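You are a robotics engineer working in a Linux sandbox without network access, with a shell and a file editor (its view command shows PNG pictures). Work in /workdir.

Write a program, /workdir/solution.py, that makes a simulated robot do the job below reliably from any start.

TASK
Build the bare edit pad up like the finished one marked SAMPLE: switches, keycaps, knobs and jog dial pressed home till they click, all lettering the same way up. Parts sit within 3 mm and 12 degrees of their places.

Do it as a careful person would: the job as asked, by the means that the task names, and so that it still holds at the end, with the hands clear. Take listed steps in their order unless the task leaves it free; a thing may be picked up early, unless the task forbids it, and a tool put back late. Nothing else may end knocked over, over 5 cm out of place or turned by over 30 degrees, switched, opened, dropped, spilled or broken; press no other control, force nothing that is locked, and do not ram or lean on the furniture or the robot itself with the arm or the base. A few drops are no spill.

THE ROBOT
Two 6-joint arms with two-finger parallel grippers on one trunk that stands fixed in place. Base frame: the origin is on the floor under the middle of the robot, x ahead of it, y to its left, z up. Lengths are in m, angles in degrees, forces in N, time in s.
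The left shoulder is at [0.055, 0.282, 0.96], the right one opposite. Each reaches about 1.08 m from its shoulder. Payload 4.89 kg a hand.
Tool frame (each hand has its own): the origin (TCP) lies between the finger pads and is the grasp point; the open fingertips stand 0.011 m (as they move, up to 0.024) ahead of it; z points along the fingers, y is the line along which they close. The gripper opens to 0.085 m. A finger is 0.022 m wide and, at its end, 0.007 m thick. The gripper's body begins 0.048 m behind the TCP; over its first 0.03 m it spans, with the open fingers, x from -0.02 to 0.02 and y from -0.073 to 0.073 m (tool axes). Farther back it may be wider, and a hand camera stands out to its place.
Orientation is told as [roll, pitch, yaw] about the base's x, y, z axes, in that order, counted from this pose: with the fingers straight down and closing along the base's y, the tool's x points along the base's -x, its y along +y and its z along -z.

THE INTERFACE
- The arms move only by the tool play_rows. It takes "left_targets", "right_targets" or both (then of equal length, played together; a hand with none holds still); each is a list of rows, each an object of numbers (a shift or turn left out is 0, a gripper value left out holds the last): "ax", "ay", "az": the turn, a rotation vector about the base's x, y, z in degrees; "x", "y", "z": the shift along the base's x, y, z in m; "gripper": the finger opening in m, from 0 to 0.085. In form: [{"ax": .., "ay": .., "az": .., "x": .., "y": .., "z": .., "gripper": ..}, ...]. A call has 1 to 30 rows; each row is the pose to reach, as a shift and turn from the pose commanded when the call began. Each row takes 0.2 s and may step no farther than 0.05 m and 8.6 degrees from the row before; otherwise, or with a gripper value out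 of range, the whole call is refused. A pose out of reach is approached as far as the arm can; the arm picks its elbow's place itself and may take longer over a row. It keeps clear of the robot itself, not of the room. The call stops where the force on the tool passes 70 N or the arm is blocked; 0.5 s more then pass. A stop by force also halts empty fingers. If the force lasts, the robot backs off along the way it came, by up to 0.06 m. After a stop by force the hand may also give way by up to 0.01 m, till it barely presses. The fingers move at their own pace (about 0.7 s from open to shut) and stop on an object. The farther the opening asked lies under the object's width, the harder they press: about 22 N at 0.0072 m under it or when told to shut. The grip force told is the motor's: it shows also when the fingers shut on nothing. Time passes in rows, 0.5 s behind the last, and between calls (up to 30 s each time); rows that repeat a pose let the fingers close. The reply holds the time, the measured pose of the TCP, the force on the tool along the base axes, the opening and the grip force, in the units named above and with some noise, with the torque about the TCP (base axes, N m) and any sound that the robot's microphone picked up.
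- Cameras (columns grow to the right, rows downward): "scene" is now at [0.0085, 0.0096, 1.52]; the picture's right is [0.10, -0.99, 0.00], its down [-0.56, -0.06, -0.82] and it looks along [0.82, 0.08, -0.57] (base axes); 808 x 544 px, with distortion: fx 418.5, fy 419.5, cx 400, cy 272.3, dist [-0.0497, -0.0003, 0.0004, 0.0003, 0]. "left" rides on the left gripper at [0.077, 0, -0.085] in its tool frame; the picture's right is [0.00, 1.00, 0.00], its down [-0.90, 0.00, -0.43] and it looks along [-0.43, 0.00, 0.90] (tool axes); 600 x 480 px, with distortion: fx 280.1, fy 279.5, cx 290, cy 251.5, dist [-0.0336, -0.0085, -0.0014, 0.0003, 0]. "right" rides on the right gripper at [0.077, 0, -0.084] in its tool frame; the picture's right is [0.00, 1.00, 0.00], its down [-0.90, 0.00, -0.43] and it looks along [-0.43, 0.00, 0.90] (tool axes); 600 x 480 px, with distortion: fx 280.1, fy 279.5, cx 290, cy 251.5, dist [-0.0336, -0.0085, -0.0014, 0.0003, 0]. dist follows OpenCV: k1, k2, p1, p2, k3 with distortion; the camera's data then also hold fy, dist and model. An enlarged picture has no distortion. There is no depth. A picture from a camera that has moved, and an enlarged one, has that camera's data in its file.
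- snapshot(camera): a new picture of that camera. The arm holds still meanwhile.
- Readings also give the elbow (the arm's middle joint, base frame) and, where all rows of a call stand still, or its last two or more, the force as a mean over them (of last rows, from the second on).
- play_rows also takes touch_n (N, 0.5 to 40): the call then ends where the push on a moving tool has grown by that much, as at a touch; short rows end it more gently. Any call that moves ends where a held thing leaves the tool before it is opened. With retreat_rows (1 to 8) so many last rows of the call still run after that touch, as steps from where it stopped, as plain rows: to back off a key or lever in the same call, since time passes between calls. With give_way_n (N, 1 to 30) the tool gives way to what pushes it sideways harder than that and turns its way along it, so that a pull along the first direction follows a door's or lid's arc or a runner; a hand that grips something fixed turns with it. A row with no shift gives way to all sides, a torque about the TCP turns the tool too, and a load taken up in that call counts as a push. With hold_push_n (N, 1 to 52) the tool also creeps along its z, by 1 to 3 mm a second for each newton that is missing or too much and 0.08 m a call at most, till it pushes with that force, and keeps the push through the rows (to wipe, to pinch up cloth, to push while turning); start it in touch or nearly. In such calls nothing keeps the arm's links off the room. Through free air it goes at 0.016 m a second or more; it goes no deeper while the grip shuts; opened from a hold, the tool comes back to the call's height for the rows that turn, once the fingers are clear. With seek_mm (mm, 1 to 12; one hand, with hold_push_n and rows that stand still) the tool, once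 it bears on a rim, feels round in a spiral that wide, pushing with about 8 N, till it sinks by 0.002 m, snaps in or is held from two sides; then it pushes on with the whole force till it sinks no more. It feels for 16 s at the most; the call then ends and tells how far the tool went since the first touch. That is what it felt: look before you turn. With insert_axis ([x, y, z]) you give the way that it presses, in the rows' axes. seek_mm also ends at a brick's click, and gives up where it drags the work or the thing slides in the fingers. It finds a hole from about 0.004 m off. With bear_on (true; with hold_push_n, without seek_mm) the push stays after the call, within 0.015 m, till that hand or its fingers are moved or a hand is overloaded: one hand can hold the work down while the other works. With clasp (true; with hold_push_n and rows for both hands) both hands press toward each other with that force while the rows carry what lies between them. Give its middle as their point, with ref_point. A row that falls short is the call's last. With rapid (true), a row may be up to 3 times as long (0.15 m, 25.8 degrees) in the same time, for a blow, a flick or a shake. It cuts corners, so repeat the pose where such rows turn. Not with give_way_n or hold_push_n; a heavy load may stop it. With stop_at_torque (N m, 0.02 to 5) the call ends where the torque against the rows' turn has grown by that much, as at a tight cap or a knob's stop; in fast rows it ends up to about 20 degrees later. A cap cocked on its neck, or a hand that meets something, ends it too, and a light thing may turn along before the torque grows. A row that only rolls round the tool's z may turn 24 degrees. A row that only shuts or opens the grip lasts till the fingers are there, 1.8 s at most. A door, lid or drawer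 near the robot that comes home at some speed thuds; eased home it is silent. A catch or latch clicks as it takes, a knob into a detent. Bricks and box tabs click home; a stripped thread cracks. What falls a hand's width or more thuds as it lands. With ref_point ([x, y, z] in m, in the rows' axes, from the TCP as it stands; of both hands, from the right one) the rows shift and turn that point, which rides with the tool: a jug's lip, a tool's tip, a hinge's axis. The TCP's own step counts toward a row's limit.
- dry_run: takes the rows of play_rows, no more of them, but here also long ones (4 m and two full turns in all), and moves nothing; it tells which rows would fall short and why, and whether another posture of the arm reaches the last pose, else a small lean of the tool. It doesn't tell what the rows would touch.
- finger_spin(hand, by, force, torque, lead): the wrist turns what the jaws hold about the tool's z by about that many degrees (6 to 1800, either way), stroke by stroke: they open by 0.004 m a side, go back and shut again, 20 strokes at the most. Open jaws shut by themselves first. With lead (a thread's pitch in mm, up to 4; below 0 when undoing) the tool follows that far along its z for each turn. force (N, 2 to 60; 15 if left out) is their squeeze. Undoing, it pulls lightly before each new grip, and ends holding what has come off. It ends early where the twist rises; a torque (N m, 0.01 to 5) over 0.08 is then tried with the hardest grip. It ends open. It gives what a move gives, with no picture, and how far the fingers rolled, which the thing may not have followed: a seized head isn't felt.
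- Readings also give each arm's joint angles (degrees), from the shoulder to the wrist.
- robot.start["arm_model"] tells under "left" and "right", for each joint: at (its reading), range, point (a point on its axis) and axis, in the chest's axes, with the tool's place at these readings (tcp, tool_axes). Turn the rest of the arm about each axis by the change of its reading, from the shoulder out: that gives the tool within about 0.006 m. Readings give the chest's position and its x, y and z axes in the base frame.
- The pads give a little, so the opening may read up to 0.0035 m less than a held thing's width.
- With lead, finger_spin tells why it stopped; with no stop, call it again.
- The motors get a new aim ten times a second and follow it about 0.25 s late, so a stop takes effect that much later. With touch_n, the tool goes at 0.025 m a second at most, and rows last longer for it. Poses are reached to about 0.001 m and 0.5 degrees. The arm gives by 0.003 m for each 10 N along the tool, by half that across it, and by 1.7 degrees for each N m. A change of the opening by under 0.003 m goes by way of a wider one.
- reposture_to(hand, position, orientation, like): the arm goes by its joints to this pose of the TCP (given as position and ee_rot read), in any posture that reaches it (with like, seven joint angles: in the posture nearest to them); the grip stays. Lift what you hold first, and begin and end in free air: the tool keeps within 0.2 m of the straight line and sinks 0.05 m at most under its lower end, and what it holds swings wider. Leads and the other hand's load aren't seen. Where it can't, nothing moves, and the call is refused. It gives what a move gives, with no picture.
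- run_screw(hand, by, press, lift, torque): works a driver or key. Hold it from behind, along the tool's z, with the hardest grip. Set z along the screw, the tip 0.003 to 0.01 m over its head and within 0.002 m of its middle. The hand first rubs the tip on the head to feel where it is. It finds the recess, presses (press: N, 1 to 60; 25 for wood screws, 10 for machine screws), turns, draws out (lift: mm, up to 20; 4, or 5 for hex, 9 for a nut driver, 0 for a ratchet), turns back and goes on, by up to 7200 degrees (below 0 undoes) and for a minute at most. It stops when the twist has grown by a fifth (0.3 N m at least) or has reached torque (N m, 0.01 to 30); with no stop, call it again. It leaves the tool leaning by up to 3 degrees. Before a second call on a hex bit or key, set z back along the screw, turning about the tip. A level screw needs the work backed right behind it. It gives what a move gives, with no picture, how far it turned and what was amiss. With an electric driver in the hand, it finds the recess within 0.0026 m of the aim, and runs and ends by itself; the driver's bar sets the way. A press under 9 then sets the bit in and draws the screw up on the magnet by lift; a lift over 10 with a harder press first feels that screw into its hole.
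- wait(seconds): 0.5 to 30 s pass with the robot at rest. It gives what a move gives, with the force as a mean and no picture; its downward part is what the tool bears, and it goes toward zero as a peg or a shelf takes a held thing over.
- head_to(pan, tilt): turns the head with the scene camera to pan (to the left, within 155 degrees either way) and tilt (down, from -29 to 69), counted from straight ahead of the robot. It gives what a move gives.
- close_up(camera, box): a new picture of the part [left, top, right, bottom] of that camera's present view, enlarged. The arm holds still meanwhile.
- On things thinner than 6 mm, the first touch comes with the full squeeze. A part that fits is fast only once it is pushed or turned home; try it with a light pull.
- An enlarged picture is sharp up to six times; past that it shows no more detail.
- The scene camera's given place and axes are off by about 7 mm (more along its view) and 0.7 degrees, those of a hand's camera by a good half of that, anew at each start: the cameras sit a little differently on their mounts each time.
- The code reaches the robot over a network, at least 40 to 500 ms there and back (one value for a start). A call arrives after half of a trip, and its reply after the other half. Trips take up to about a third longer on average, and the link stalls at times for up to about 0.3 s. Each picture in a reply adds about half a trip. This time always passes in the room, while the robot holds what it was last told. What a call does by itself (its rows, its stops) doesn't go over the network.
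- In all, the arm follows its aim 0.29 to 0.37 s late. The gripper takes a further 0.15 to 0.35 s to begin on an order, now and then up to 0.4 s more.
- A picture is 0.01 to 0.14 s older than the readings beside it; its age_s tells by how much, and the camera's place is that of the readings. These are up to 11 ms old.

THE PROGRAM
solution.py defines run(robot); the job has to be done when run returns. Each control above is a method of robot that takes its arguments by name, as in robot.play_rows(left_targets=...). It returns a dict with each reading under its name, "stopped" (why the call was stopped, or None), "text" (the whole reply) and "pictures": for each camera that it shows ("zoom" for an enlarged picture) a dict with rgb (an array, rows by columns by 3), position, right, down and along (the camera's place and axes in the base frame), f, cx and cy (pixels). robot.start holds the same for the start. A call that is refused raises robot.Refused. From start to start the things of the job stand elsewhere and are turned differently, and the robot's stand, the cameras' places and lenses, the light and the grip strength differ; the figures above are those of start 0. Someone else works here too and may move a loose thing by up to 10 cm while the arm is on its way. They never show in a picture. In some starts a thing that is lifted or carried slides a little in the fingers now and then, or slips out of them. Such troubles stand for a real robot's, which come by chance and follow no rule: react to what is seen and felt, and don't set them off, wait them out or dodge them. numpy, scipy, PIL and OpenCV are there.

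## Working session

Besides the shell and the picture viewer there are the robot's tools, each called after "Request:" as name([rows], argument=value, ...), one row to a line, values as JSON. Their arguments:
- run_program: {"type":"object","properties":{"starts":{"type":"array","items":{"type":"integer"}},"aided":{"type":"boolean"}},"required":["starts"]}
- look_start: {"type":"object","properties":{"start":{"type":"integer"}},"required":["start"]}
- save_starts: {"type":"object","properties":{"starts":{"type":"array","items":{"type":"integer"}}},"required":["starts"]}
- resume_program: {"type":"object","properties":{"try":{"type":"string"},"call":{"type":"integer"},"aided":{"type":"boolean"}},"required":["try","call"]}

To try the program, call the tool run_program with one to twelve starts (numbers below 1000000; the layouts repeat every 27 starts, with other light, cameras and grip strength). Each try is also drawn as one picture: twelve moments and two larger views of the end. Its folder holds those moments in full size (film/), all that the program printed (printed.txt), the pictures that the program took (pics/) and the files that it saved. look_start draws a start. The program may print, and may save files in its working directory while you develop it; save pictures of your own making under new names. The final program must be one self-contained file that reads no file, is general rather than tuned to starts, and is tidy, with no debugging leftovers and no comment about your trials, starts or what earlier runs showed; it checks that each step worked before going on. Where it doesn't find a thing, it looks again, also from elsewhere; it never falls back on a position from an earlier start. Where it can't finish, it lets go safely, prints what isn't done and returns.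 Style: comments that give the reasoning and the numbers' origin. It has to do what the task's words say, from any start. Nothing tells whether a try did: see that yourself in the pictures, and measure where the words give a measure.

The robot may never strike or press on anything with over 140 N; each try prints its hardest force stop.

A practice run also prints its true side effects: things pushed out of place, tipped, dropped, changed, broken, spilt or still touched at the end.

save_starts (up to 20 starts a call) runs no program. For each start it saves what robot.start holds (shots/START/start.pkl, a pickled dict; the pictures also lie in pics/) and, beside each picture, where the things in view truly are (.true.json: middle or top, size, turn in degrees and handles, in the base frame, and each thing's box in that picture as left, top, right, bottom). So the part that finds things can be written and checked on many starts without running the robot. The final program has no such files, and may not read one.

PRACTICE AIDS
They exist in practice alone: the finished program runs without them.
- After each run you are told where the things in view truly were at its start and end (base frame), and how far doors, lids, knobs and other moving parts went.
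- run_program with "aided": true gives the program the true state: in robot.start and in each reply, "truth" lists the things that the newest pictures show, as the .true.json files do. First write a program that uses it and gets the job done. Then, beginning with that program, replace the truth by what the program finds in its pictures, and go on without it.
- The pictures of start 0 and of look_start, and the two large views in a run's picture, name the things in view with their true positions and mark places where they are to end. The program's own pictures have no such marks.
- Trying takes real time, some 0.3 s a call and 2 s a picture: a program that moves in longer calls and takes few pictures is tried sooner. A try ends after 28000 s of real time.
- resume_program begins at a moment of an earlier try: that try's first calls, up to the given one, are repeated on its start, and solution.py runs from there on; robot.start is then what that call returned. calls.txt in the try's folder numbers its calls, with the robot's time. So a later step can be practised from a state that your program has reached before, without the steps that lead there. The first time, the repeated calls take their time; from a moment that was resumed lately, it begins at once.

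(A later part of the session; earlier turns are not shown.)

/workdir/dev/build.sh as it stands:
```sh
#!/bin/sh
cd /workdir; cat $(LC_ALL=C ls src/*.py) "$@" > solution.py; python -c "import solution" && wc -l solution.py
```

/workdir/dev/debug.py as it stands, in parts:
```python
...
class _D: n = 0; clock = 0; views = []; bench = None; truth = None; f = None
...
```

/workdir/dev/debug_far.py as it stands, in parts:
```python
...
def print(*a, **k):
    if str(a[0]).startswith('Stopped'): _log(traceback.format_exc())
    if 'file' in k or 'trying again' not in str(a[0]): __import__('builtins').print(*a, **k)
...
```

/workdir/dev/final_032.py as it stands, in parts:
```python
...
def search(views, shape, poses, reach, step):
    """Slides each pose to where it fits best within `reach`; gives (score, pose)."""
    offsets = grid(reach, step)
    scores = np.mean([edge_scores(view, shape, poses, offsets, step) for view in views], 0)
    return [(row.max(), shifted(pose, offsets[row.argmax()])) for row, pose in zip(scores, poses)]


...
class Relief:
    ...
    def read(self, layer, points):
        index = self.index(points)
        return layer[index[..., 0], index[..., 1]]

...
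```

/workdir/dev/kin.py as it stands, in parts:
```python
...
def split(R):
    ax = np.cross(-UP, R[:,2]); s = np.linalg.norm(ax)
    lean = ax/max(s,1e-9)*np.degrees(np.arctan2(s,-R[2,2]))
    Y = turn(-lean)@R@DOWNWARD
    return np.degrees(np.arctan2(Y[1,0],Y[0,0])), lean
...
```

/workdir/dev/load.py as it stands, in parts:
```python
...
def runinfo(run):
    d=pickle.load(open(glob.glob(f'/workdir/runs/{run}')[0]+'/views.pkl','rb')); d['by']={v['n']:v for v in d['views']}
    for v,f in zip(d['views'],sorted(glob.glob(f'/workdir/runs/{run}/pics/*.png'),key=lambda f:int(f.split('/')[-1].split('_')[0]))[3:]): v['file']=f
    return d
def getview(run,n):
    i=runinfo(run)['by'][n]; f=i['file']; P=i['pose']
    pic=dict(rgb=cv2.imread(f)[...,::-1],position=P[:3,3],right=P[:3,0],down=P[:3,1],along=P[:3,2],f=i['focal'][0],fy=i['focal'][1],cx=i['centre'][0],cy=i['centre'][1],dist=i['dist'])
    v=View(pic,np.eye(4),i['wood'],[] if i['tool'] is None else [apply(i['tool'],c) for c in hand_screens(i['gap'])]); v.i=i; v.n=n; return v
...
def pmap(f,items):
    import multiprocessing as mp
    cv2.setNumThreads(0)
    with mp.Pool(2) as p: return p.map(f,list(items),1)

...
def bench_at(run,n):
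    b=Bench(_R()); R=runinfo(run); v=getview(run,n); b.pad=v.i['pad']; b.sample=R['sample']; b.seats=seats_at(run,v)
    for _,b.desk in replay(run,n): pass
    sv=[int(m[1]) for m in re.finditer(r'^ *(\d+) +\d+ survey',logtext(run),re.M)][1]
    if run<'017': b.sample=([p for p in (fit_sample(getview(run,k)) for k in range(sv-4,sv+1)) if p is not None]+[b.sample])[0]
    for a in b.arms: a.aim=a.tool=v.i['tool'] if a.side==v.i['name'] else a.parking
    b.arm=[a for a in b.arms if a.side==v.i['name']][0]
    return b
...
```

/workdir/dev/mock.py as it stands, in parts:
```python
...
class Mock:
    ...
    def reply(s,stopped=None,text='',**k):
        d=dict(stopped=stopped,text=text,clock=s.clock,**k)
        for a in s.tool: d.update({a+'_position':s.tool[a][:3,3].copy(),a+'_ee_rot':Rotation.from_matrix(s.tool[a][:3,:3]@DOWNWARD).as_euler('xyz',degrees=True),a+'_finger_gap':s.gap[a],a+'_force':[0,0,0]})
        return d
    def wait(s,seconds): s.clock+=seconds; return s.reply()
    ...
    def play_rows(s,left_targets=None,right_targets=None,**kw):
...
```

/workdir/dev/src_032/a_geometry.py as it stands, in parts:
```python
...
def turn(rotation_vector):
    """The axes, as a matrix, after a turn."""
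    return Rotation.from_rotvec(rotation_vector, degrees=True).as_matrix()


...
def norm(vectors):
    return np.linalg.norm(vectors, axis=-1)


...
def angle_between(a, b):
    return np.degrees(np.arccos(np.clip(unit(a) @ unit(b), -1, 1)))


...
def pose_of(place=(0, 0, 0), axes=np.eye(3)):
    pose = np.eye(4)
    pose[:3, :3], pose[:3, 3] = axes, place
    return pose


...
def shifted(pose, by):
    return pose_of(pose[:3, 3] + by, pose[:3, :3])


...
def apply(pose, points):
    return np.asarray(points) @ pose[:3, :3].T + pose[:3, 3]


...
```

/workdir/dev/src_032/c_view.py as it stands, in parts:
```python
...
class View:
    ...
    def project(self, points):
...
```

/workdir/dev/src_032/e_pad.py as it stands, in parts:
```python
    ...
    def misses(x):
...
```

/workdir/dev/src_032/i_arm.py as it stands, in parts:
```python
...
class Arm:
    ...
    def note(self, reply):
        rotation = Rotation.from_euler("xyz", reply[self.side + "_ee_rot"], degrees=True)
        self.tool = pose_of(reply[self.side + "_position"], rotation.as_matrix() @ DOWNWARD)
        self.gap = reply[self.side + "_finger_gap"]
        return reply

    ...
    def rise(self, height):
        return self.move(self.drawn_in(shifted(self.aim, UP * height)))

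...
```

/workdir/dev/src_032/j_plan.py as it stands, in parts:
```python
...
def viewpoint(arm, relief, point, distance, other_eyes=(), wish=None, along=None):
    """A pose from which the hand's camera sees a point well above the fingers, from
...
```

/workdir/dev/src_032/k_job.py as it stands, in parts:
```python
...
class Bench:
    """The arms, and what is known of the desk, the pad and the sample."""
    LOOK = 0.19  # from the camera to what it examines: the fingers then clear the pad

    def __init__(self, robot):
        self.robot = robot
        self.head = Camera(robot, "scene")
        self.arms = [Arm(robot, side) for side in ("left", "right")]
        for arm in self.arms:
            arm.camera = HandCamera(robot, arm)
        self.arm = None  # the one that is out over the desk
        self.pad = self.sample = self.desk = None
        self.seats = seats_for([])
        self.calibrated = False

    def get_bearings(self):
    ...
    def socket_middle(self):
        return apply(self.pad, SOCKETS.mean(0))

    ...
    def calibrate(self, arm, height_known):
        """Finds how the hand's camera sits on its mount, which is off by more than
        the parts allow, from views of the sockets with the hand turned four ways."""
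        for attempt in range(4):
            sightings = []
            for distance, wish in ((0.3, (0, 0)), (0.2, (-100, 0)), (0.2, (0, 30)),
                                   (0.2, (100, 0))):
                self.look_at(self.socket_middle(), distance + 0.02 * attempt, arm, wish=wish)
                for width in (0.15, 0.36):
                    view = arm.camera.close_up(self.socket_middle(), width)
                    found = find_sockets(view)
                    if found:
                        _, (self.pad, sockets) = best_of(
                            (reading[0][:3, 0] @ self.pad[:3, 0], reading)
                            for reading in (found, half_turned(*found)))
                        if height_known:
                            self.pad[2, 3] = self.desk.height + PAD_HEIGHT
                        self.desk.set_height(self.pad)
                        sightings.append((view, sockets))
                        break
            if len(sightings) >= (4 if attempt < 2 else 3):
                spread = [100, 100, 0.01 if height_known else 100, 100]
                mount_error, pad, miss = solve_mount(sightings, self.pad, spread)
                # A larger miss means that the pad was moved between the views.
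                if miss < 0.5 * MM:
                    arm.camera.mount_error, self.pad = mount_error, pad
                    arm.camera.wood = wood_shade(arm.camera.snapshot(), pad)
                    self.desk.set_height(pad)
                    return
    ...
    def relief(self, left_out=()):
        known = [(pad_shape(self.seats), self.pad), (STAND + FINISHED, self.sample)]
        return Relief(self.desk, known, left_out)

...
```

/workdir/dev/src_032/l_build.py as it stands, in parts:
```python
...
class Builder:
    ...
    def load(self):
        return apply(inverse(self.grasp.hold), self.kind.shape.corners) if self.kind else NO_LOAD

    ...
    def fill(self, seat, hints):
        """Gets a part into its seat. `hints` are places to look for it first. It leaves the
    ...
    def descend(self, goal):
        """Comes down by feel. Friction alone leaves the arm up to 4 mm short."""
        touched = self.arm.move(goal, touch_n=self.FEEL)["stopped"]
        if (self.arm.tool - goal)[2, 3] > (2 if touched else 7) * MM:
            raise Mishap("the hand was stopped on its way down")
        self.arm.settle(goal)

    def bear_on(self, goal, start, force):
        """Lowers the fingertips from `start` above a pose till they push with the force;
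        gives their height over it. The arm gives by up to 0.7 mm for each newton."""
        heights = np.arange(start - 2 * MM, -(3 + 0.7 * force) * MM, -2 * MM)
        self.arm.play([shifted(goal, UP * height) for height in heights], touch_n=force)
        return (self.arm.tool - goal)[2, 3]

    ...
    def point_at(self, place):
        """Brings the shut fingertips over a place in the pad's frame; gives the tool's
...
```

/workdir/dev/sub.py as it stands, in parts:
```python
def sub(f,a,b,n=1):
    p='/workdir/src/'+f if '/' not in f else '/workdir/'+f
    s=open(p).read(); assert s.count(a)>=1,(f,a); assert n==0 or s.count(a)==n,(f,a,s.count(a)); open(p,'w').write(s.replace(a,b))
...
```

```bash
cd /workdir && cp dev/final_032.py solution.py && cat > dev/theight.py <<'E'
import glob,re,numpy as np,sys
rows=[]
for f in sorted(glob.glob('/workdir/runs/0*/log.txt')):
    run=f.split('/')[-2]
    if run<sys.argv[1]: continue
    t=open(f).read()
    m=re.findall(r'mount ([34]) \[(.*?)\] \[.*?\] \[(.*?)\].*miss ([\d.]+)',t)
    m=[x for x in m if float(x[3])<.5]
    if not m: continue
    z=float(m[-1][2].split()[2])
    side=None; e={'left':[],'right':[]}
    for l in t.splitlines():
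        g=re.search(r'grasp .*? (left|right) ',l)
        if g: side=g[1]
        p=re.search(r'press (switch|\w+ keycap) True end \[(.*?)\]',l)
        if p: e[side].append(float(p[2].split()[2]))
    gaps=[float(g) for g in re.findall(r'picked switch gap ([\d.]+)',t)]
    rows.append((z-804.4,run,*[np.median(e[s])+z-804.4 if e[s] else np.nan for s in e],t.count("close on its sides"),np.median(gaps) if gaps else 0,min(gaps,default=0)))
for r in sorted(rows): print('%5.1f %s  abs end L %5.1f R %5.1f  miss %d gap %.1f %.1f'%r)
E
python dev/theight.py 016; cat src/e_pad.py
```

```text
 -0.8 022_start130  abs end L  -0.8 R   nan  miss 0 gap 15.5 15.4
 -0.7 024_start133  abs end L  -0.9 R   nan  miss 0 gap 15.5 15.2
 -0.6 016_start117  abs end L  -0.4 R  -0.7  miss 1 gap 15.6 15.5
 -0.6 019_start14  abs end L  -0.5 R   nan  miss 0 gap 15.6 15.4
 -0.6 028_start127  abs end L   nan R  -0.6  miss 0 gap 15.6 15.4
 -0.6 030_start122  abs end L  -0.6 R   nan  miss 0 gap 15.6 15.4
 -0.5 016_start115  abs end L  -0.5 R   nan  miss 0 gap 15.6 15.4
 -0.5 022_start122  abs end L  -0.5 R   nan  miss 0 gap 15.6 15.3
 -0.5 023_start133  abs end L  -0.4 R   nan  miss 0 gap 15.6 15.4
 -0.5 024_start136  abs end L  -0.4 R   nan  miss 0 gap 15.6 15.4
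 -0.4 016_start109  abs end L  -0.3 R   nan  miss 0 gap 15.6 15.3
 -0.4 022_start126  abs end L  -0.3 R   nan  miss 0 gap 15.6 15.4
 -0.4 022_start131  abs end L  -0.4 R   nan  miss 0 gap 15.6 15.4
 -0.4 023_start138  abs end L  -0.5 R   nan  miss 0 gap 15.6 15.5
 -0.4 023_start143  abs end L  -0.5 R   nan  miss 0 gap 15.6 15.4
 -0.4 027_start122  abs end L  -0.4 R   nan  miss 0 gap 15.6 15.3
 -0.4 028_start145  abs end L  -0.4 R   nan  miss 0 gap 15.7 15.4
 -0.4 029_start134  abs end L   nan R   nan  miss 0 gap 0.0 0.0
 -0.4 030_start123  abs end L  -0.3 R   nan  miss 0 gap 15.5 15.1
 -0.3 016_start113  abs end L  -0.1 R   nan  miss 0 gap 15.5 15.3
 -0.3 019_start17  abs end L  -0.3 R   nan  miss 0 gap 15.6 15.4
 -0.3 022_start123  abs end L  -0.3 R   nan  miss 0 gap 15.6 15.4
 -0.3 022_start124  abs end L  -0.1 R   nan  miss 1 gap 15.6 15.5
 -0.3 023_start135  abs end L  -0.2 R   nan  miss 0 gap 15.7 15.6
 -0.3 023_start140  abs end L  -0.2 R   nan  miss 0 gap 15.6 15.4
 -0.3 024_start26  abs end L  -0.4 R   nan  miss 0 gap 15.6 15.4
 -0.2 019_start18  abs end L  -0.1 R   nan  miss 0 gap 15.6 15.3
 -0.2 022_start125  abs end L  -0.1 R   nan  miss 0 gap 15.6 15.4
 -0.2 022_start127  abs end L  -0.2 R  -0.2  miss 0 gap 15.5 15.3
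 -0.2 023_start136  abs end L  -0.2 R   nan  miss 0 gap 15.6 15.3
 -0.2 023_start142  abs end L  -0.1 R   nan  miss 0 gap 15.6 15.3
 -0.2 024_start3  abs end L  -0.3 R   nan  miss 0 gap 15.6 15.4
 -0.2 026_start149  abs end L  -0.2 R   nan  miss 0 gap 15.6 15.5
 -0.2 028_start122  abs end L  -0.1 R   nan  miss 0 gap 15.6 15.3
 -0.2 030_start134  abs end L  -0.1 R   nan  miss 2 gap 15.5 15.4
 -0.2 031_start145  abs end L  -0.1 R   nan  miss 0 gap 15.6 15.2
 -0.1 018_start13  abs end L   0.0 R  -0.3  miss 0 gap 15.6 15.3
 -0.1 019_start22  abs end L  -0.1 R   nan  miss 0 gap 15.6 15.5
 -0.1 020_start18  abs end L   0.1 R   nan  miss 2 gap 15.6 15.3
 -0.1 023_start141  abs end L  -0.1 R   nan  miss 0 gap 15.6 15.4
 -0.1 024_start14  abs end L  -0.2 R   nan  miss 0 gap 15.6 15.2
  0.0 018_start15  abs end L   0.2 R   nan  miss 1 gap 15.6 15.4
  0.0 020_start119  abs end L   0.0 R   nan  miss 0 gap 15.6 15.3
  0.0 022_start128  abs end L   0.0 R   0.0  miss 0 gap 15.5 15.5
  0.0 023_start134  abs end L   0.0 R   nan  miss 0 gap 15.6 15.2
  0.0 023_start137  abs end L   0.1 R   0.0  miss 0 gap 15.6 15.5
  0.0 023_start139  abs end L   0.1 R   nan  miss 0 gap 15.6 15.4
  0.0 029_start122  abs end L   nan R   nan  miss 0 gap 0.0 0.0
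  0.0 031_start131  abs end L   0.1 R   nan  miss 0 gap 15.6 15.4
  0.1 016_start114  abs end L   0.1 R   nan  miss 0 gap 15.7 15.4
  0.1 016_start3  abs end L   0.1 R   nan  miss 0 gap 15.5 15.3
  0.1 020_start17  abs end L   0.1 R   nan  miss 0 gap 15.6 15.2
  0.1 020_start26  abs end L   0.2 R   nan  miss 0 gap 15.6 15.2
  0.1 030_start127  abs end L   0.4 R   0.1  miss 0 gap 15.6 15.4
  0.2 016_start116  abs end L   0.2 R   nan  miss 0 gap 15.6 15.3
  0.2 018_start119  abs end L   0.2 R   nan  miss 0 gap 15.6 15.3
  0.2 019_start20  abs end L   0.3 R   0.2  miss 0 gap 15.6 15.3
  0.2 019_start26  abs end L   0.2 R   nan  miss 1 gap 15.6 15.2
  0.2 023_start144  abs end L   0.3 R  -0.1  miss 0 gap 15.6 15.4
  0.2 027_start145  abs end L   0.4 R   nan  miss 0 gap 15.6 15.2
  0.2 030_start145  abs end L   0.4 R   nan  miss 0 gap 15.6 15.2
  0.3 016_start120  abs end L   0.4 R   0.4  miss 0 gap 15.6 15.4
  0.3 016_start2  abs end L   0.6 R   0.3  miss 0 gap 15.6 15.4
  0.3 020_start20  abs end L   0.2 R   0.1  miss 0 gap 15.6 15.2
  0.3 022_start129  abs end L   0.5 R   0.2  miss 0 gap 15.5 15.4
  0.3 022_start132  abs end L   0.4 R   nan  miss 0 gap 15.6 15.4
  0.4 020_start25  abs end L   0.4 R   nan  miss 0 gap 15.6 15.4
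  0.5 019_start23  abs end L   0.5 R   nan  miss 0 gap 15.6 15.4
  0.5 019_start24  abs end L   0.6 R   nan  miss 0 gap 15.6 15.2
  0.5 022_start121  abs end L   0.5 R   nan  miss 1 gap 15.6 15.5
  0.5 028_start131  abs end L   0.5 R   nan  miss 0 gap 15.6 15.2
  0.6 016_start119  abs end L   0.6 R   nan  miss 7 gap 15.5 15.3
  0.6 024_start9  abs end L   0.7 R   1.8  miss 1 gap 15.6 15.4
  1.0 019_start21  abs end L   1.0 R   0.9  miss 0 gap 15.5 15.2
# ----------------------------------------------------------------------------
# Finding the bare pad, and calibrating a camera on its sockets
# ----------------------------------------------------------------------------

BARE = pad_shape(seats_for([]))
HALF_TURN = pose_of(2 * SOCKETS.mean(0), turn(UP * 180))  # leaves the sockets' pattern as it is


def dark_squares(view):
    """Middles and sides of the dark patches that would be squares if they lay
    level, as they would measure 1 m below the camera."""
    grey = cv2.GaussianBlur(cv2.cvtColor(view.rgb, cv2.COLOR_RGB2GRAY), (0, 0), 0.7)
    found = []
    for level in np.geomspace(8, 200, 26):
        outlines, _ = cv2.findContours((grey < level).astype(np.uint8), cv2.RETR_LIST,
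                                       cv2.CHAIN_APPROX_NONE)
        for outline in outlines:
            if not 80 < -cv2.contourArea(outline, oriented=True) < 20000:  # 9 to 140 pixels wide
                continue
            flat = view.on_level(outline, view.eye[2] - 1)[:, :2].astype(np.float32) / MM
            sides = cv2.minAreaRect(flat)[1]
            moments = cv2.moments(flat)
            # A disc fills 0.79 of its box; a square, all but its blurred corners.
            if min(sides) > 0.82 * max(sides) and moments["m00"] > 0.86 * np.prod(sides):
                middle = np.array([moments["m10"], moments["m01"]]) / moments["m00"]
                found.append(np.r_[middle, np.sqrt(moments["m00"])] * MM)
    # A square shows at many grey levels: keep the median of its outlines.
    found, squares = np.reshape(found, (-1, 3)), []
    while len(found):
        same = norm(found[:, :2] - found[0, :2]) < 0.3 * found[0, 2]
        squares.append(np.median(found[same], axis=0))
        found = found[~same]
    return np.reshape(squares, (-1, 3))


def find_sockets(view):
    """The bare pad's pose from the pattern of its sockets, and the pixel of each
    socket that shows (by its number); or None. The pattern's apparent size gives
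    the height. It looks alike after a half turn, which the caller has to settle."""
    squares = dark_squares(view)
    if len(squares) < 6:
        return None
    spots = squares[:, :2] @ [1, 1j]  # as complex numbers, one factor turns and scales them
    pattern = SOCKETS[:, :2] @ [1, 1j]
    best = None
    for (a, b), ends in itertools.product(itertools.permutations(range(len(spots)), 2),
                                          ((0, 3), (1, 2))):
        factor = (spots[b] - spots[a]) / (pattern[ends[1]] - pattern[ends[0]])
        if not 12 * MM < squares[a, 2] / abs(factor) < 17 * MM:  # a socket is 15 mm wide
            continue
        expected = spots[a] + factor * (pattern - pattern[ends[0]])
        misses = np.abs(expected[:, None] - spots) / abs(factor)
        cost = np.minimum(misses.min(1), 2 * MM).sum()
        seen = misses.min(1) < 2 * MM
        if seen.sum() >= 7 and (best is None or cost < best[0]):
            best = cost, np.flatnonzero(seen), spots[misses.argmin(1)[seen]]
    if best is None:
        return None
    _, numbers, spots = best
    factor, origin = np.polyfit(pattern[numbers], spots, 1)
    below = view.eye[2] - 1
    place = view.eye + ([origin.real, origin.imag, below] - view.eye) / abs(factor)
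    pixels = view.project(np.column_stack([spots.real, spots.imag, np.full(len(spots), below)]))
    return pose_of(place, turn(UP * np.angle(factor, deg=True))), dict(zip(numbers, pixels))


def half_turned(pad, sockets):
    """The other reading of the same pattern of sockets."""
    return pad @ HALF_TURN, {len(SOCKETS) - 1 - n: pixel for n, pixel in sockets.items()}


def solve_mount(sightings, pad, pad_spread):
    """The camera's mount error and the pad's pose that explain the sockets in
    several views at once, and the miss left (m). `pad_spread` tells how well
    the pad's x, y, z (mm) and turn are known already."""
    def unpack(x):
        return (pose_of(x[:3] * MM, turn(x[3:6])),
                pad @ pose_of(x[6:9] * MM, turn(UP * x[9])))

    def misses(x):
        mount_error, pose = unpack(x)
        rows = []
        for view, sockets in sightings:
            view.pose = view.given @ mount_error
            expected = view.project(apply(pose, SOCKETS[list(sockets)]))
            rows.append((expected - list(sockets.values())) / view.scale_at(pose[:3, 3]))
        return np.concatenate(rows).ravel() / MM

    # A faint pull toward the given mount, scaled by its stated error.
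    spread = np.r_[4, 4, 4, 0.4, 0.4, 0.4, pad_spread]
    x = least_squares(lambda x: np.r_[misses(x), 0.05 * x / spread], np.zeros(10),
                      loss="soft_l1", f_scale=0.15).x
    # Glare may spoil a socket or two; a whole view that doesn't fit still shows.
    return (*unpack(x), np.percentile(np.abs(misses(x)), 92) * MM)


def wood_shade(view, pad):
    """The desk's shade: the median of a band round the pad, which is mostly bare."""
    band = grid(0.15, 5 * MM)
    band = band[(np.abs(band[:, :2]) > CASE.corners.max(0)[:2] + 10 * MM).any(1)]
    pixels = view.project(apply(pad, band - UP * PAD_HEIGHT))
    columns, rows = pixels[view.shows(pixels)].astype(int).T
    return np.median(view.shades[rows, columns], axis=0)
```

```bash
cd /workdir && grep -B3 "close on its sides" runs/016_start119/log.txt runs/022_start121/log.txt runs/022_start124/log.txt runs/016_start117/log.txt runs/018_start15/log.txt -h | cut -c1-150 | grep -v "^--" | awk 'NR%4==3||NR%4==0' | paste - - | cut -c1-170; cat > solution.py <<'E'
def run(robot):
    s = "left"
    def play(rows, **k):
        return robot.play_rows(**{s + "_targets": rows}, **k)
    def z(r): return r[s + "_position"][2] * 1000
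    r = play([{"z": -0.001 * k} for k in range(1, 14)], touch_n=3)
    r = robot.wait(seconds=0.5)
    z0 = z(r); print("desk", z0, r[s + "_mean force"], r[s + "_finger_gap"])
    for gap in (0, 0.0116):
        for h in (5.6, 6.0, 6.4, 6.8, 7.2, 7.6):
            for _ in range(4):
                e = z0 + h - z(r)
                if abs(e) < 0.15: break
                r = play([{"z": e / 1000 * (1 if abs(e) > 1.5 else 0.7)}] * 2)
            a = z(r) - z0; p = r[s + "_position"]
            r = play([{"gripper": gap}] * 2)
            print("ask %.1f h %.1f -> %.1f gap %.1f grip %.0f" % (gap * 1000, a, z(r) - z0, r[s + "_finger_gap"] * 1000, r[s + "_finger_force"]), r[s + "_force"], p[:2])
            r = play([{"gripper": 0.0226}] * 2)
E
```

```text
 406   508     settle [ 0.1 -0.1 -1.6] -> [ 0.2 -0.1  0.4] 2 rot [ 0.  -0.  -0.1]	 409   512 MISHAP the fingers didn't close on its sides
1238  1643     settle [ 0.1 -0.1  1. ] -> [-0.5 -0.   0.3] 3 rot [-0.2 -0.1  0.2]	1241  1647 MISHAP the fingers didn't close on its sides
1444  1896     settle [-0.  -0.6 12.2] -> [ 4.7 -1.3 31.5] 3 rot [ 0.5 -2.5  0.1]	1447  1901 MISHAP the fingers didn't close on its sides
1479  1941     settle [ 1.4 -0.5 13.9] -> [ 3.8 -0.7 19.1] 3 rot [-0.1 -1.8 -0.2]	1482  1945 MISHAP the fingers didn't close on its sides
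1502  1970     settle [ 1.4 -1.2 13.2] -> [ 3.   0.6 33.6] 3 rot [ 0.2 -2.7  0.3]	1505  1974 MISHAP the fingers didn't close on its sides
1552  2046     settle [ 0.8 -0.  14.4] -> [ 5.7  0.1 31. ] 3 rot [ 0.3 -2.5  0.2]	1555  2050 MISHAP the fingers didn't close on its sides
1599  2103     settle [ 1.6  1.5 15.3] -> [ 4.7  0.7 22. ] 3 rot [ 0.2 -2.6  0.3]	1602  2107 MISHAP the fingers didn't close on its sides
 272   387     settle [-0.2  0.9 -0.1] -> [0.2 0.2 0.7] 3 rot [-0.1 -0.1  0.2]	 275   391 MISHAP the fingers didn't close on its sides
 532   829     settle [-0.6  0.2 -1.4] -> [-0.6  0.7  0.9] 3 rot [-0.   0.   0.3]	 535   834 MISHAP the fingers didn't close on its sides
 683  1036     settle [-0.3  0.5  1.5] -> [-0.2 -0.7 -0.8] 3 rot [ 0.5  0.  -0. ]	 686  1041 MISHAP the fingers didn't close on its sides
 241   334     settle [-0.2  0.2 -0.9] -> [ 0.4 -0.3 -0.1] 3 rot [ 0.1 -0.1 -0.2]	 244   339 MISHAP the fingers didn't close on its sides
```

Request:
resume_program(try="032_start166", call=68)

```text
start 166: the program ran to its end; ended at 208 s after 66 calls; force stops 0; side effects: none; picture: runs/036_start166/film.png
truly, at the start (base frame, m): bare edit pad middle [0.845, 0.05, 0.798], turned -90.0 degrees; key switch middle [0.763, 0.01, 0.787], turned 78.0 degrees; rec keycap middle [0.935, 0.018, 0.786], turned 0.0 degrees; key switch middle [0.928, 0.127, 0.787], turned 33.0 degrees; play keycap middle [0.925, -0.027, 0.786], turned -137.0 degrees; key switch middle [0.718, 0.065, 0.787], turned 32.0 degrees; stop keycap middle [0.796, -0.27, 0.786], turned 174.0 degrees; key switch middle [0.937, 0.418, 0.787], turned -150.0 degrees; loop keycap middle [0.924, 0.181, 0.786], turned 33.0 degrees; key switch middle [0.769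, 0.147, 0.787], turned 138.0 degrees; undo keycap middle [0.936, -0.371, 0.786], turned -16.0 degrees; key switch middle [0.828, 0.398, 0.787], turned 88.0 degrees; mark keycap middle [0.766, 0.068, 0.786], turned 133.0 degrees; key switch middle [0.892, 0.247, 0.787], turned -105.0 degrees; solo keycap middle [0.738, 0.119, 0.786], turned 75.0 degrees; key switch middle [0.769, -0.065, 0.787], turned 168.0 degrees
truly, at the end (base frame, m): bare edit pad middle [0.845, 0.05, 0.798], turned -90.0 degrees; key switch middle [0.764, 0.01, 0.788], turned 77.0 degrees; key switch middle [0.928, 0.127, 0.787], turned 33.0 degrees; play keycap middle [0.925, -0.027, 0.786], turned -137.0 degrees; key switch middle [0.718, 0.065, 0.787], turned 32.0 degrees; stop keycap middle [0.796, -0.27, 0.786], turned 174.0 degrees; loop keycap middle [0.924, 0.181, 0.786], turned 33.0 degrees; key switch middle [0.769, 0.147, 0.787], turned 138.0 degrees; undo keycap middle [0.936, -0.371, 0.786], turned -16.0 degrees; mark keycap middle [0.766, 0.068, 0.786], turned 133.0 degrees; key switch middle [0.892, 0.247, 0.787], turned -105.0 degrees; solo keycap middle [0.738, 0.119, 0.786], turned 75.0 degrees; key switch middle [0.769, -0.065, 0.787], turned 168.0 degrees; save keycap middle [0.792, -0.142, 0.786], turned -147.0 degrees; sample edit pad middle [0.879, -0.188, 0.849], turned -85.0 degrees; switch block middle [0.795, 0.255, 0.787], turned -90.0 degrees
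desk 804.0 [-0.17, 0.06, 0.33] 0.0225
ask 0.0 h 5.5 -> 5.5 gap 15.6 grip 38 [-0.3, -0.8, 0.0] [0.7629, 0.0091]
ask 0.0 h 6.1 -> 6.2 gap 15.6 grip 39 [-0.4, -0.4, -0.5] [0.7627, 0.0093]
ask 0.0 h 7.0 -> 6.7 gap 15.5 grip 39 [-0.4, 0.6, -0.5] [0.7628, 0.0095]
ask 0.0 h 6.7 -> 6.5 gap 15.5 grip 39 [-0.6, 0.7, -0.3] [0.7629, 0.0092]
ask 0.0 h 6.6 -> 6.7 gap 15.7 grip 39 [-0.1, 0.4, 0.4] [0.7621, 0.01]
ask 0.0 h 7.9 -> 7.9 gap 15.5 grip 39 [-0.3, -0.2, -1.1] [0.7622, 0.01]
ask 11.6 h 5.2 -> 5.2 gap 15.4 grip 22 [1.0, -0.3, 0.5] [0.7627, 0.0099]
ask 11.6 h 6.5 -> 6.4 gap 15.5 grip 23 [-0.1, 0.2, 1.5] [0.7621, 0.0097]
ask 11.6 h 6.4 -> 6.4 gap 15.6 grip 23 [-0.1, -0.3, -0.6] [0.762, 0.0096]
ask 11.6 h 6.1 -> 6.2 gap 15.4 grip 23 [0.1, 0.3, 0.4] [0.7619, 0.0094]
ask 11.6 h 8.1 -> 11.3 gap 12.1 grip 0 [0.8, -0.9, 1.6] [0.7628, 0.01]
ask 11.6 h 7.1 -> 7.1 gap 15.4 grip 25 [0.8, 0.4, -0.5] [0.7636, 0.0104]
```

```bash
cd /workdir && cat > dev/exp_cal.py <<'E'
DROP_RATE = {'cap': 0}
_old_solve = solve_mount
_S = []
def solve_mount(s, pad, spread):
    _S.append(([(v.given, v.focal, v.centre, k) for v, k in s], pad, spread)); pickle.dump(_S, open('cal.pkl', 'wb'))
    return _old_solve(s, pad, spread)
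def _build(s):
    b = s.bench
    for place in ([8, 0, 0], [-40, 0, 0]):
        goal = s.point_at(np.array(place) * MM); s.descend(shifted(goal, UP * 5 * MM))
        h = s.bear_on(goal, 5 * MM, s.FEEL); f = _D.reply[s.arm.side + '_force']; r = s.arm.note(b.robot.wait(seconds=.5))
        print('pad z %.2f' % (b.pad[2, 3] / MM - 804.4), s.arm.side, 'touch %.2f' % (h / MM), f[2], 'then %.2f' % ((s.arm.tool - goal)[2, 3] / MM), r[s.arm.side + '_mean force'][2], 'lean %.0f' % angle_between(goal[:3, 2], -UP)); s.arm.rise(HOVER)
    for seat in b.seats[:2]: s.fill(seat, [])
Builder.build = _build
E
dev/build.sh dev/debug.py dev/exp_cal.py
```

```text
2435 solution.py
```

Request:
run_program(starts=[166], aided=true)

```text
start 166: the program ran to its end; ended at 81 s after 54 calls; force stops 0; side effects: none; picture: runs/037_start166/film.png
truly, at the start (base frame, m): bare edit pad middle [0.845, 0.05, 0.798], turned -90.0 degrees; key switch middle [0.763, 0.01, 0.787], turned 78.0 degrees; rec keycap middle [0.935, 0.018, 0.786], turned 0.0 degrees; key switch middle [0.928, 0.127, 0.787], turned 33.0 degrees; play keycap middle [0.925, -0.027, 0.786], turned -137.0 degrees; key switch middle [0.718, 0.065, 0.787], turned 32.0 degrees; stop keycap middle [0.796, -0.27, 0.786], turned 174.0 degrees; key switch middle [0.937, 0.418, 0.787], turned -150.0 degrees; loop keycap middle [0.924, 0.181, 0.786], turned 33.0 degrees; key switch middle [0.769, 0.147, 0.787], turned 138.0 degrees; undo keycap middle [0.936, -0.371, 0.786], turned -16.0 degrees; key switch middle [0.828, 0.398, 0.787], turned 88.0 degrees; mark keycap middle [0.766, 0.068, 0.786], turned 133.0 degrees; key switch middle [0.892, 0.247, 0.787], turned -105.0 degrees; solo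 keycap middle [0.738, 0.119, 0.786], turned 75.0 degrees; key switch middle [0.769, -0.065, 0.787], turned 168.0 degrees
truly, at the end (base frame, m): bare edit pad middle [0.845, 0.05, 0.798], turned -90.0 degrees; key switch middle [0.763, 0.01, 0.787], turned 78.0 degrees; rec keycap middle [0.935, 0.018, 0.786], turned 0.0 degrees; key switch middle [0.928, 0.127, 0.787], turned 33.0 degrees; play keycap middle [0.925, -0.027, 0.786], turned -137.0 degrees; key switch middle [0.718, 0.065, 0.787], turned 32.0 degrees; stop keycap middle [0.796, -0.27, 0.786], turned 174.0 degrees; key switch middle [0.937, 0.418, 0.787], turned -150.0 degrees; loop keycap middle [0.924, 0.181, 0.786], turned 33.0 degrees; key switch middle [0.769, 0.147, 0.787], turned 138.0 degrees; undo keycap middle [0.936, -0.371, 0.786], turned -16.0 degrees; key switch middle [0.828, 0.398, 0.787], turned 88.0 degrees; mark keycap middle [0.766, 0.068, 0.786], turned 133.0 degrees; key switch middle [0.892, 0.247, 0.787], turned -105.0 degrees; solo keycap middle [0.738, 0.119, 0.786], turned 75.0 degrees; key switch middle [0.769, -0.065, 0.787], turned 168.0 degrees
Stopped: AttributeError("'NoneType' object has no attribute 'set_gap'")
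Not done: switch, switch, switch, switch, switch, switch, switch, switch, blue keycap, orange keycap, purple keycap, white keycap, red keycap, green keycap, black keycap, yellow keycap, knob, knob, jog dial
```

```bash
cd /workdir && cp dev/final_032.py solution.py; r=$(ls -d runs/*_start166 | tail -1); echo $r; grep -v truth $r/log.txt | cut -c1-170
```

```text
runs/037_start166
  12     9 sample [ 859.8 -198.6  849.5] yaw -85.9 tilt 61.9 ['blu', 'ora', 'pur', 'whi', 'red', 'gre', 'bla', 'yel']
  18    13 survey
  30    39 mount 4 [ 0.5 -6.  -3.7] [-0.3  0.3  0.3] [844.7  50.1 804.7] yaw -90.4 tilt 0.0 miss 0.09
  31    39 mount 1 [-2.6 -0.7 -0.5] [ 0.1 -0.4  0.4] [844.7  50.1 804.7] yaw -90.4 tilt 0.0 miss 0.04
  44    66 mount 4 [-2.1 -3.8  4. ] [-0.  -0.2  0.6] [844.4  49.9 804.7] yaw -90.7 tilt 0.0 miss 0.15
  49    73     pad 49 True 0.85 moved [-0.1  0.   0. ] 0.10 cpu 3.8
  54    73 survey
  54    73 Traceback (most recent call last):
  File "solution.py", line 2312, in run
    builder.build()
    ~~~~~~~~~~~~~^^
  File "solution.py", line 2431, in _build
    goal = s.point_at(np.array(place) * MM); s.descend(shifted(goal, UP * 5 * MM))
  File "solution.py", line 2174, in point_at
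    arm.set_gap(0)
    ^^^^^^^^^^^
AttributeError: 'NoneType' object has no attribute 'set_gap'

  54    73 END pad [844.3  50.  804.7] yaw -90.6 tilt 0.0 real 61 cpu 10
```

```bash
cd /workdir && export OMP_NUM_THREADS=1 && cat > dev/tcalsim.py <<'E'
exec(open('/workdir/dev/load.py').read())
import copy
SETS={'now':((0.3,(0,0)),(0.2,(-100,0)),(0.2,(0,30)),(0.2,(100,0))),
 'six':((0.3,(0,0)),(0.2,(-100,0)),(0.2,(-50,40)),(0.2,(0,30)),(0.2,(50,40)),(0.2,(100,0))),
 'six b':((0.3,(0,0)),(0.2,(-100,0)),(0.2,(-100,40)),(0.2,(0,40)),(0.2,(100,40)),(0.2,(100,0))),
 'six c':((0.3,(0,0)),(0.2,(-100,0)),(0.2,(-100,30)),(0.2,(0,30)),(0.2,(100,30)),(0.2,(100,0))),
 'seven':((0.3,(0,0)),(0.2,(0,-10)),(0.2,(-100,0)),(0.2,(-50,40)),(0.2,(0,40)),(0.2,(50,40)),(0.2,(100,0))),
}
def one(run):
    R=runinfo(run); n=[v['n'] for v in R['views'] if v['name']!='scene' and v['n']>56][0]
    b=bench_at(run,n); m=b.socket_middle(); arm=min(b.arms,key=lambda a:norm(m-a.base)); rel=b.relief(); rng=np.random.default_rng(0); out='%s %s %s\n'%(run,(b.pad[:2,3]/MM).round(),arm.side)
    base=getview(run,[v['n'] for v in R['views'] if v['name']==arm.side][0])
    for name,S in SETS.items():
        plans=[viewpoint(arm,rel,m,d,wish=w) for d,w in S]; zs=[]
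        for _ in range(40):
            sight=[]
            for c,T in plans:
                v=copy.copy(base); v.given=T@arm.camera.mount; v.pose=v.given@pose_of(rng.normal(0,.1,3)*MM,turn(rng.normal(0,.03,3)))
                px=v.project(apply(b.pad,SOCKETS)+rng.normal(0,.04,(8,3))*MM); sight.append((v,dict(enumerate(px))))
            zs.append((solve_mount(sight,b.pad,[100]*4)[1]-b.pad)[:3,3]/MM)
        out+='   %-6s sd %s leans %s costs %s\n'%(name,np.std(zs,0),[round(angle_between(T[:3,2],-UP)) for c,T in plans],[round(c,1) for c,T in plans])
    return out
print(*pmap(one,('022_start122','022_start127','022_start131','023_start134','023_start138','023_start139')),sep='')
E
python dev/tcalsim.py
```

```text
022_start122 [895. 100.] left
   now    sd [0.18 0.1  0.49] leans [10, 0, 30, 0] costs [0.2, 0.1, 0.0, 0.1]
   six    sd [0.16 0.08 0.25] leans [10, 0, 40, 30, 40, 0] costs [0.2, 0.1, 0.0, 0.0, 0.4, 0.1]
   six b  sd [0.1  0.07 0.2 ] leans [10, 0, 40, 40, 40, 0] costs [0.2, 0.1, 0.0, 0.0, 0.0, 0.1]
   six c  sd [0.16 0.07 0.27] leans [10, 0, 30, 30, 30, 0] costs [0.2, 0.1, 0.0, 0.0, 0.0, 0.1]
   seven  sd [0.11 0.06 0.23] leans [10, 10, 0, 40, 40, 40, 0] costs [0.2, 1.0, 0.1, 0.0, 0.0, 0.4, 0.1]
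022_start127 [862.  -0.] right
   now    sd [0.16 0.16 0.5 ] leans [10, 0, 30, 0] costs [0.2, 0.0, 0.0, 0.0]
   six    sd [0.14 0.12 0.24] leans [10, 0, 40, 30, 40, 0] costs [0.2, 0.0, 0.0, 0.0, 0.0, 0.0]
   six b  sd [0.13 0.09 0.2 ] leans [10, 0, 40, 40, 40, 0] costs [0.2, 0.0, 0.0, 0.0, 0.0, 0.0]
   six c  sd [0.15 0.11 0.27] leans [10, 0, 30, 30, 30, 0] costs [0.2, 0.0, 0.0, 0.0, 0.0, 0.0]
   seven  sd [0.12 0.08 0.22] leans [10, 0, 0, 40, 40, 40, 0] costs [0.2, 0.7, 0.0, 0.0, 0.0, 0.0, 0.0]
022_start131 [892. 100.] left
   now    sd [0.21 0.1  0.72] leans [10, 0, 20, 0] costs [0.2, 0.0, 0.2, 0.0]
   six    sd [0.17 0.09 0.32] leans [10, 0, 40, 20, 30, 0] costs [0.2, 0.0, 0.0, 0.2, 0.2, 0.0]
   six b  sd [0.09 0.07 0.18] leans [10, 0, 50, 40, 40, 0] costs [0.2, 0.0, 0.2, 0.4, 0.0, 0.0]
   six c  sd [0.14 0.07 0.23] leans [10, 0, 30, 20, 40, 0] costs [0.2, 0.0, 0.4, 0.2, 0.2, 0.0]
   seven  sd [0.12 0.06 0.25] leans [10, 10, 0, 40, 40, 30, 0] costs [0.2, 1.0, 0.0, 0.0, 0.4, 0.2, 0.0]
023_start134 [893. 100.] left
   now    sd [0.18 0.1  0.49] leans [10, 0, 30, 0] costs [0.2, 0.0, 0.0, 0.1]
   six    sd [0.16 0.08 0.25] leans [10, 0, 40, 30, 40, 0] costs [0.2, 0.0, 0.0, 0.0, 0.4, 0.1]
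   six b  sd [0.1  0.07 0.21] leans [10, 0, 40, 30, 40, 0] costs [0.2, 0.0, 0.0, 0.2, 0.0, 0.1]
   six c  sd [0.16 0.07 0.27] leans [10, 0, 30, 30, 30, 0] costs [0.2, 0.0, 0.0, 0.0, 0.0, 0.1]
   seven  sd [0.12 0.06 0.24] leans [10, 10, 0, 40, 30, 40, 0] costs [0.2, 1.0, 0.0, 0.0, 0.2, 0.4, 0.1]
023_start138 [895. 200.] left
   now    sd [0.17 0.1  0.5 ] leans [0, 0, 30, 0] costs [0.2, 0.0, 0.0, 0.0]
   six    sd [0.16 0.08 0.26] leans [0, 0, 40, 30, 40, 0] costs [0.2, 0.0, 0.0, 0.0, 0.0, 0.0]
   six b  sd [0.09 0.07 0.2 ] leans [0, 0, 40, 40, 40, 0] costs [0.2, 0.0, 0.0, 0.0, 0.0, 0.0]
   six c  sd [0.15 0.07 0.27] leans [0, 0, 30, 30, 30, 0] costs [0.2, 0.0, 0.0, 0.0, 0.0, 0.0]
   seven  sd [0.11 0.06 0.22] leans [0, 0, 0, 40, 40, 40, 0] costs [0.2, 0.3, 0.0, 0.0, 0.0, 0.0, 0.0]
023_start139 [846.  50.] left
   now    sd [0.18 0.1  0.5 ] leans [0, 0, 30, 0] costs [0.1, 0.0, 0.0, 0.0]
   six    sd [0.16 0.09 0.3 ] leans [0, 0, 40, 30, 30, 0] costs [0.1, 0.0, 0.0, 0.0, 0.2, 0.0]
   six b  sd [0.1  0.07 0.2 ] leans [0, 0, 40, 40, 40, 0] costs [0.1, 0.0, 0.0, 0.0, 0.0, 0.0]
   six c  sd [0.16 0.08 0.27] leans [0, 0, 30, 30, 30, 0] costs [0.1, 0.0, 0.0, 0.0, 0.0, 0.0]
   seven  sd [0.11 0.06 0.24] leans [0, 0, 0, 40, 40, 30, 0] costs [0.1, 0.3, 0.0, 0.0, 0.0, 0.2, 0.0]
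```

```bash
cd /workdir && python - <<'E'
exec(open('dev/sub.py').read())
sub('k_job.py','''        the parts allow, from views of the sockets with the hand turned four ways."""
        for attempt in range(4):
            sightings = []
            for distance, wish in ((0.3, (0, 0)), (0.2, (-100, 0)), (0.2, (0, 30)),
                                   (0.2, (100, 0))):
''','''        the parts allow, from views of the sockets with the hand turned six ways."""
        for attempt in range(4):
            sightings = []
            for distance, *wish in self.CALIBRATION:
''')
sub('k_job.py','''            if len(sightings) >= (4 if attempt < 2 else 3):''','''            if len(sightings) >= min(5, 6 - attempt):  # glare may hide the sockets in some''')
sub('k_job.py','''the fingers then clear the pad
''','''the fingers then clear the pad
    # Distance, yaw and lean. Only the leaning views tell the height: one of them to about
    # 0.5 mm, three to 0.2 mm. On a switch's side the fingers have 1.5 mm to spare.
    CALIBRATION = ((0.3, 0, 0), (0.2, -100, 0), (0.2, -100, 40),
                   (0.2, 0, 40), (0.2, 100, 40), (0.2, 100, 0))
''')
sub('e_pad.py','np.abs(misses(x)), 92)','np.abs(misses(x)), 95)')
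E
cat > dev/exp_cal.py <<'E'
DROP_RATE = {'cap': 0}
import copy
_old_solve = solve_mount
_S = []
def solve_mount(s, pad, spread):
    _S.append(([(v.n, v.given, k) for v, k in s], pad, spread)); pickle.dump(_S, open('cal.pkl', 'wb'))
    return _old_solve(s, pad, spread)
Builder.build = lambda s: [setattr(x, 'done', True) for x in s.bench.seats]
E
dev/build.sh dev/debug.py dev/exp_cal.py
```

```text
2432 solution.py
```

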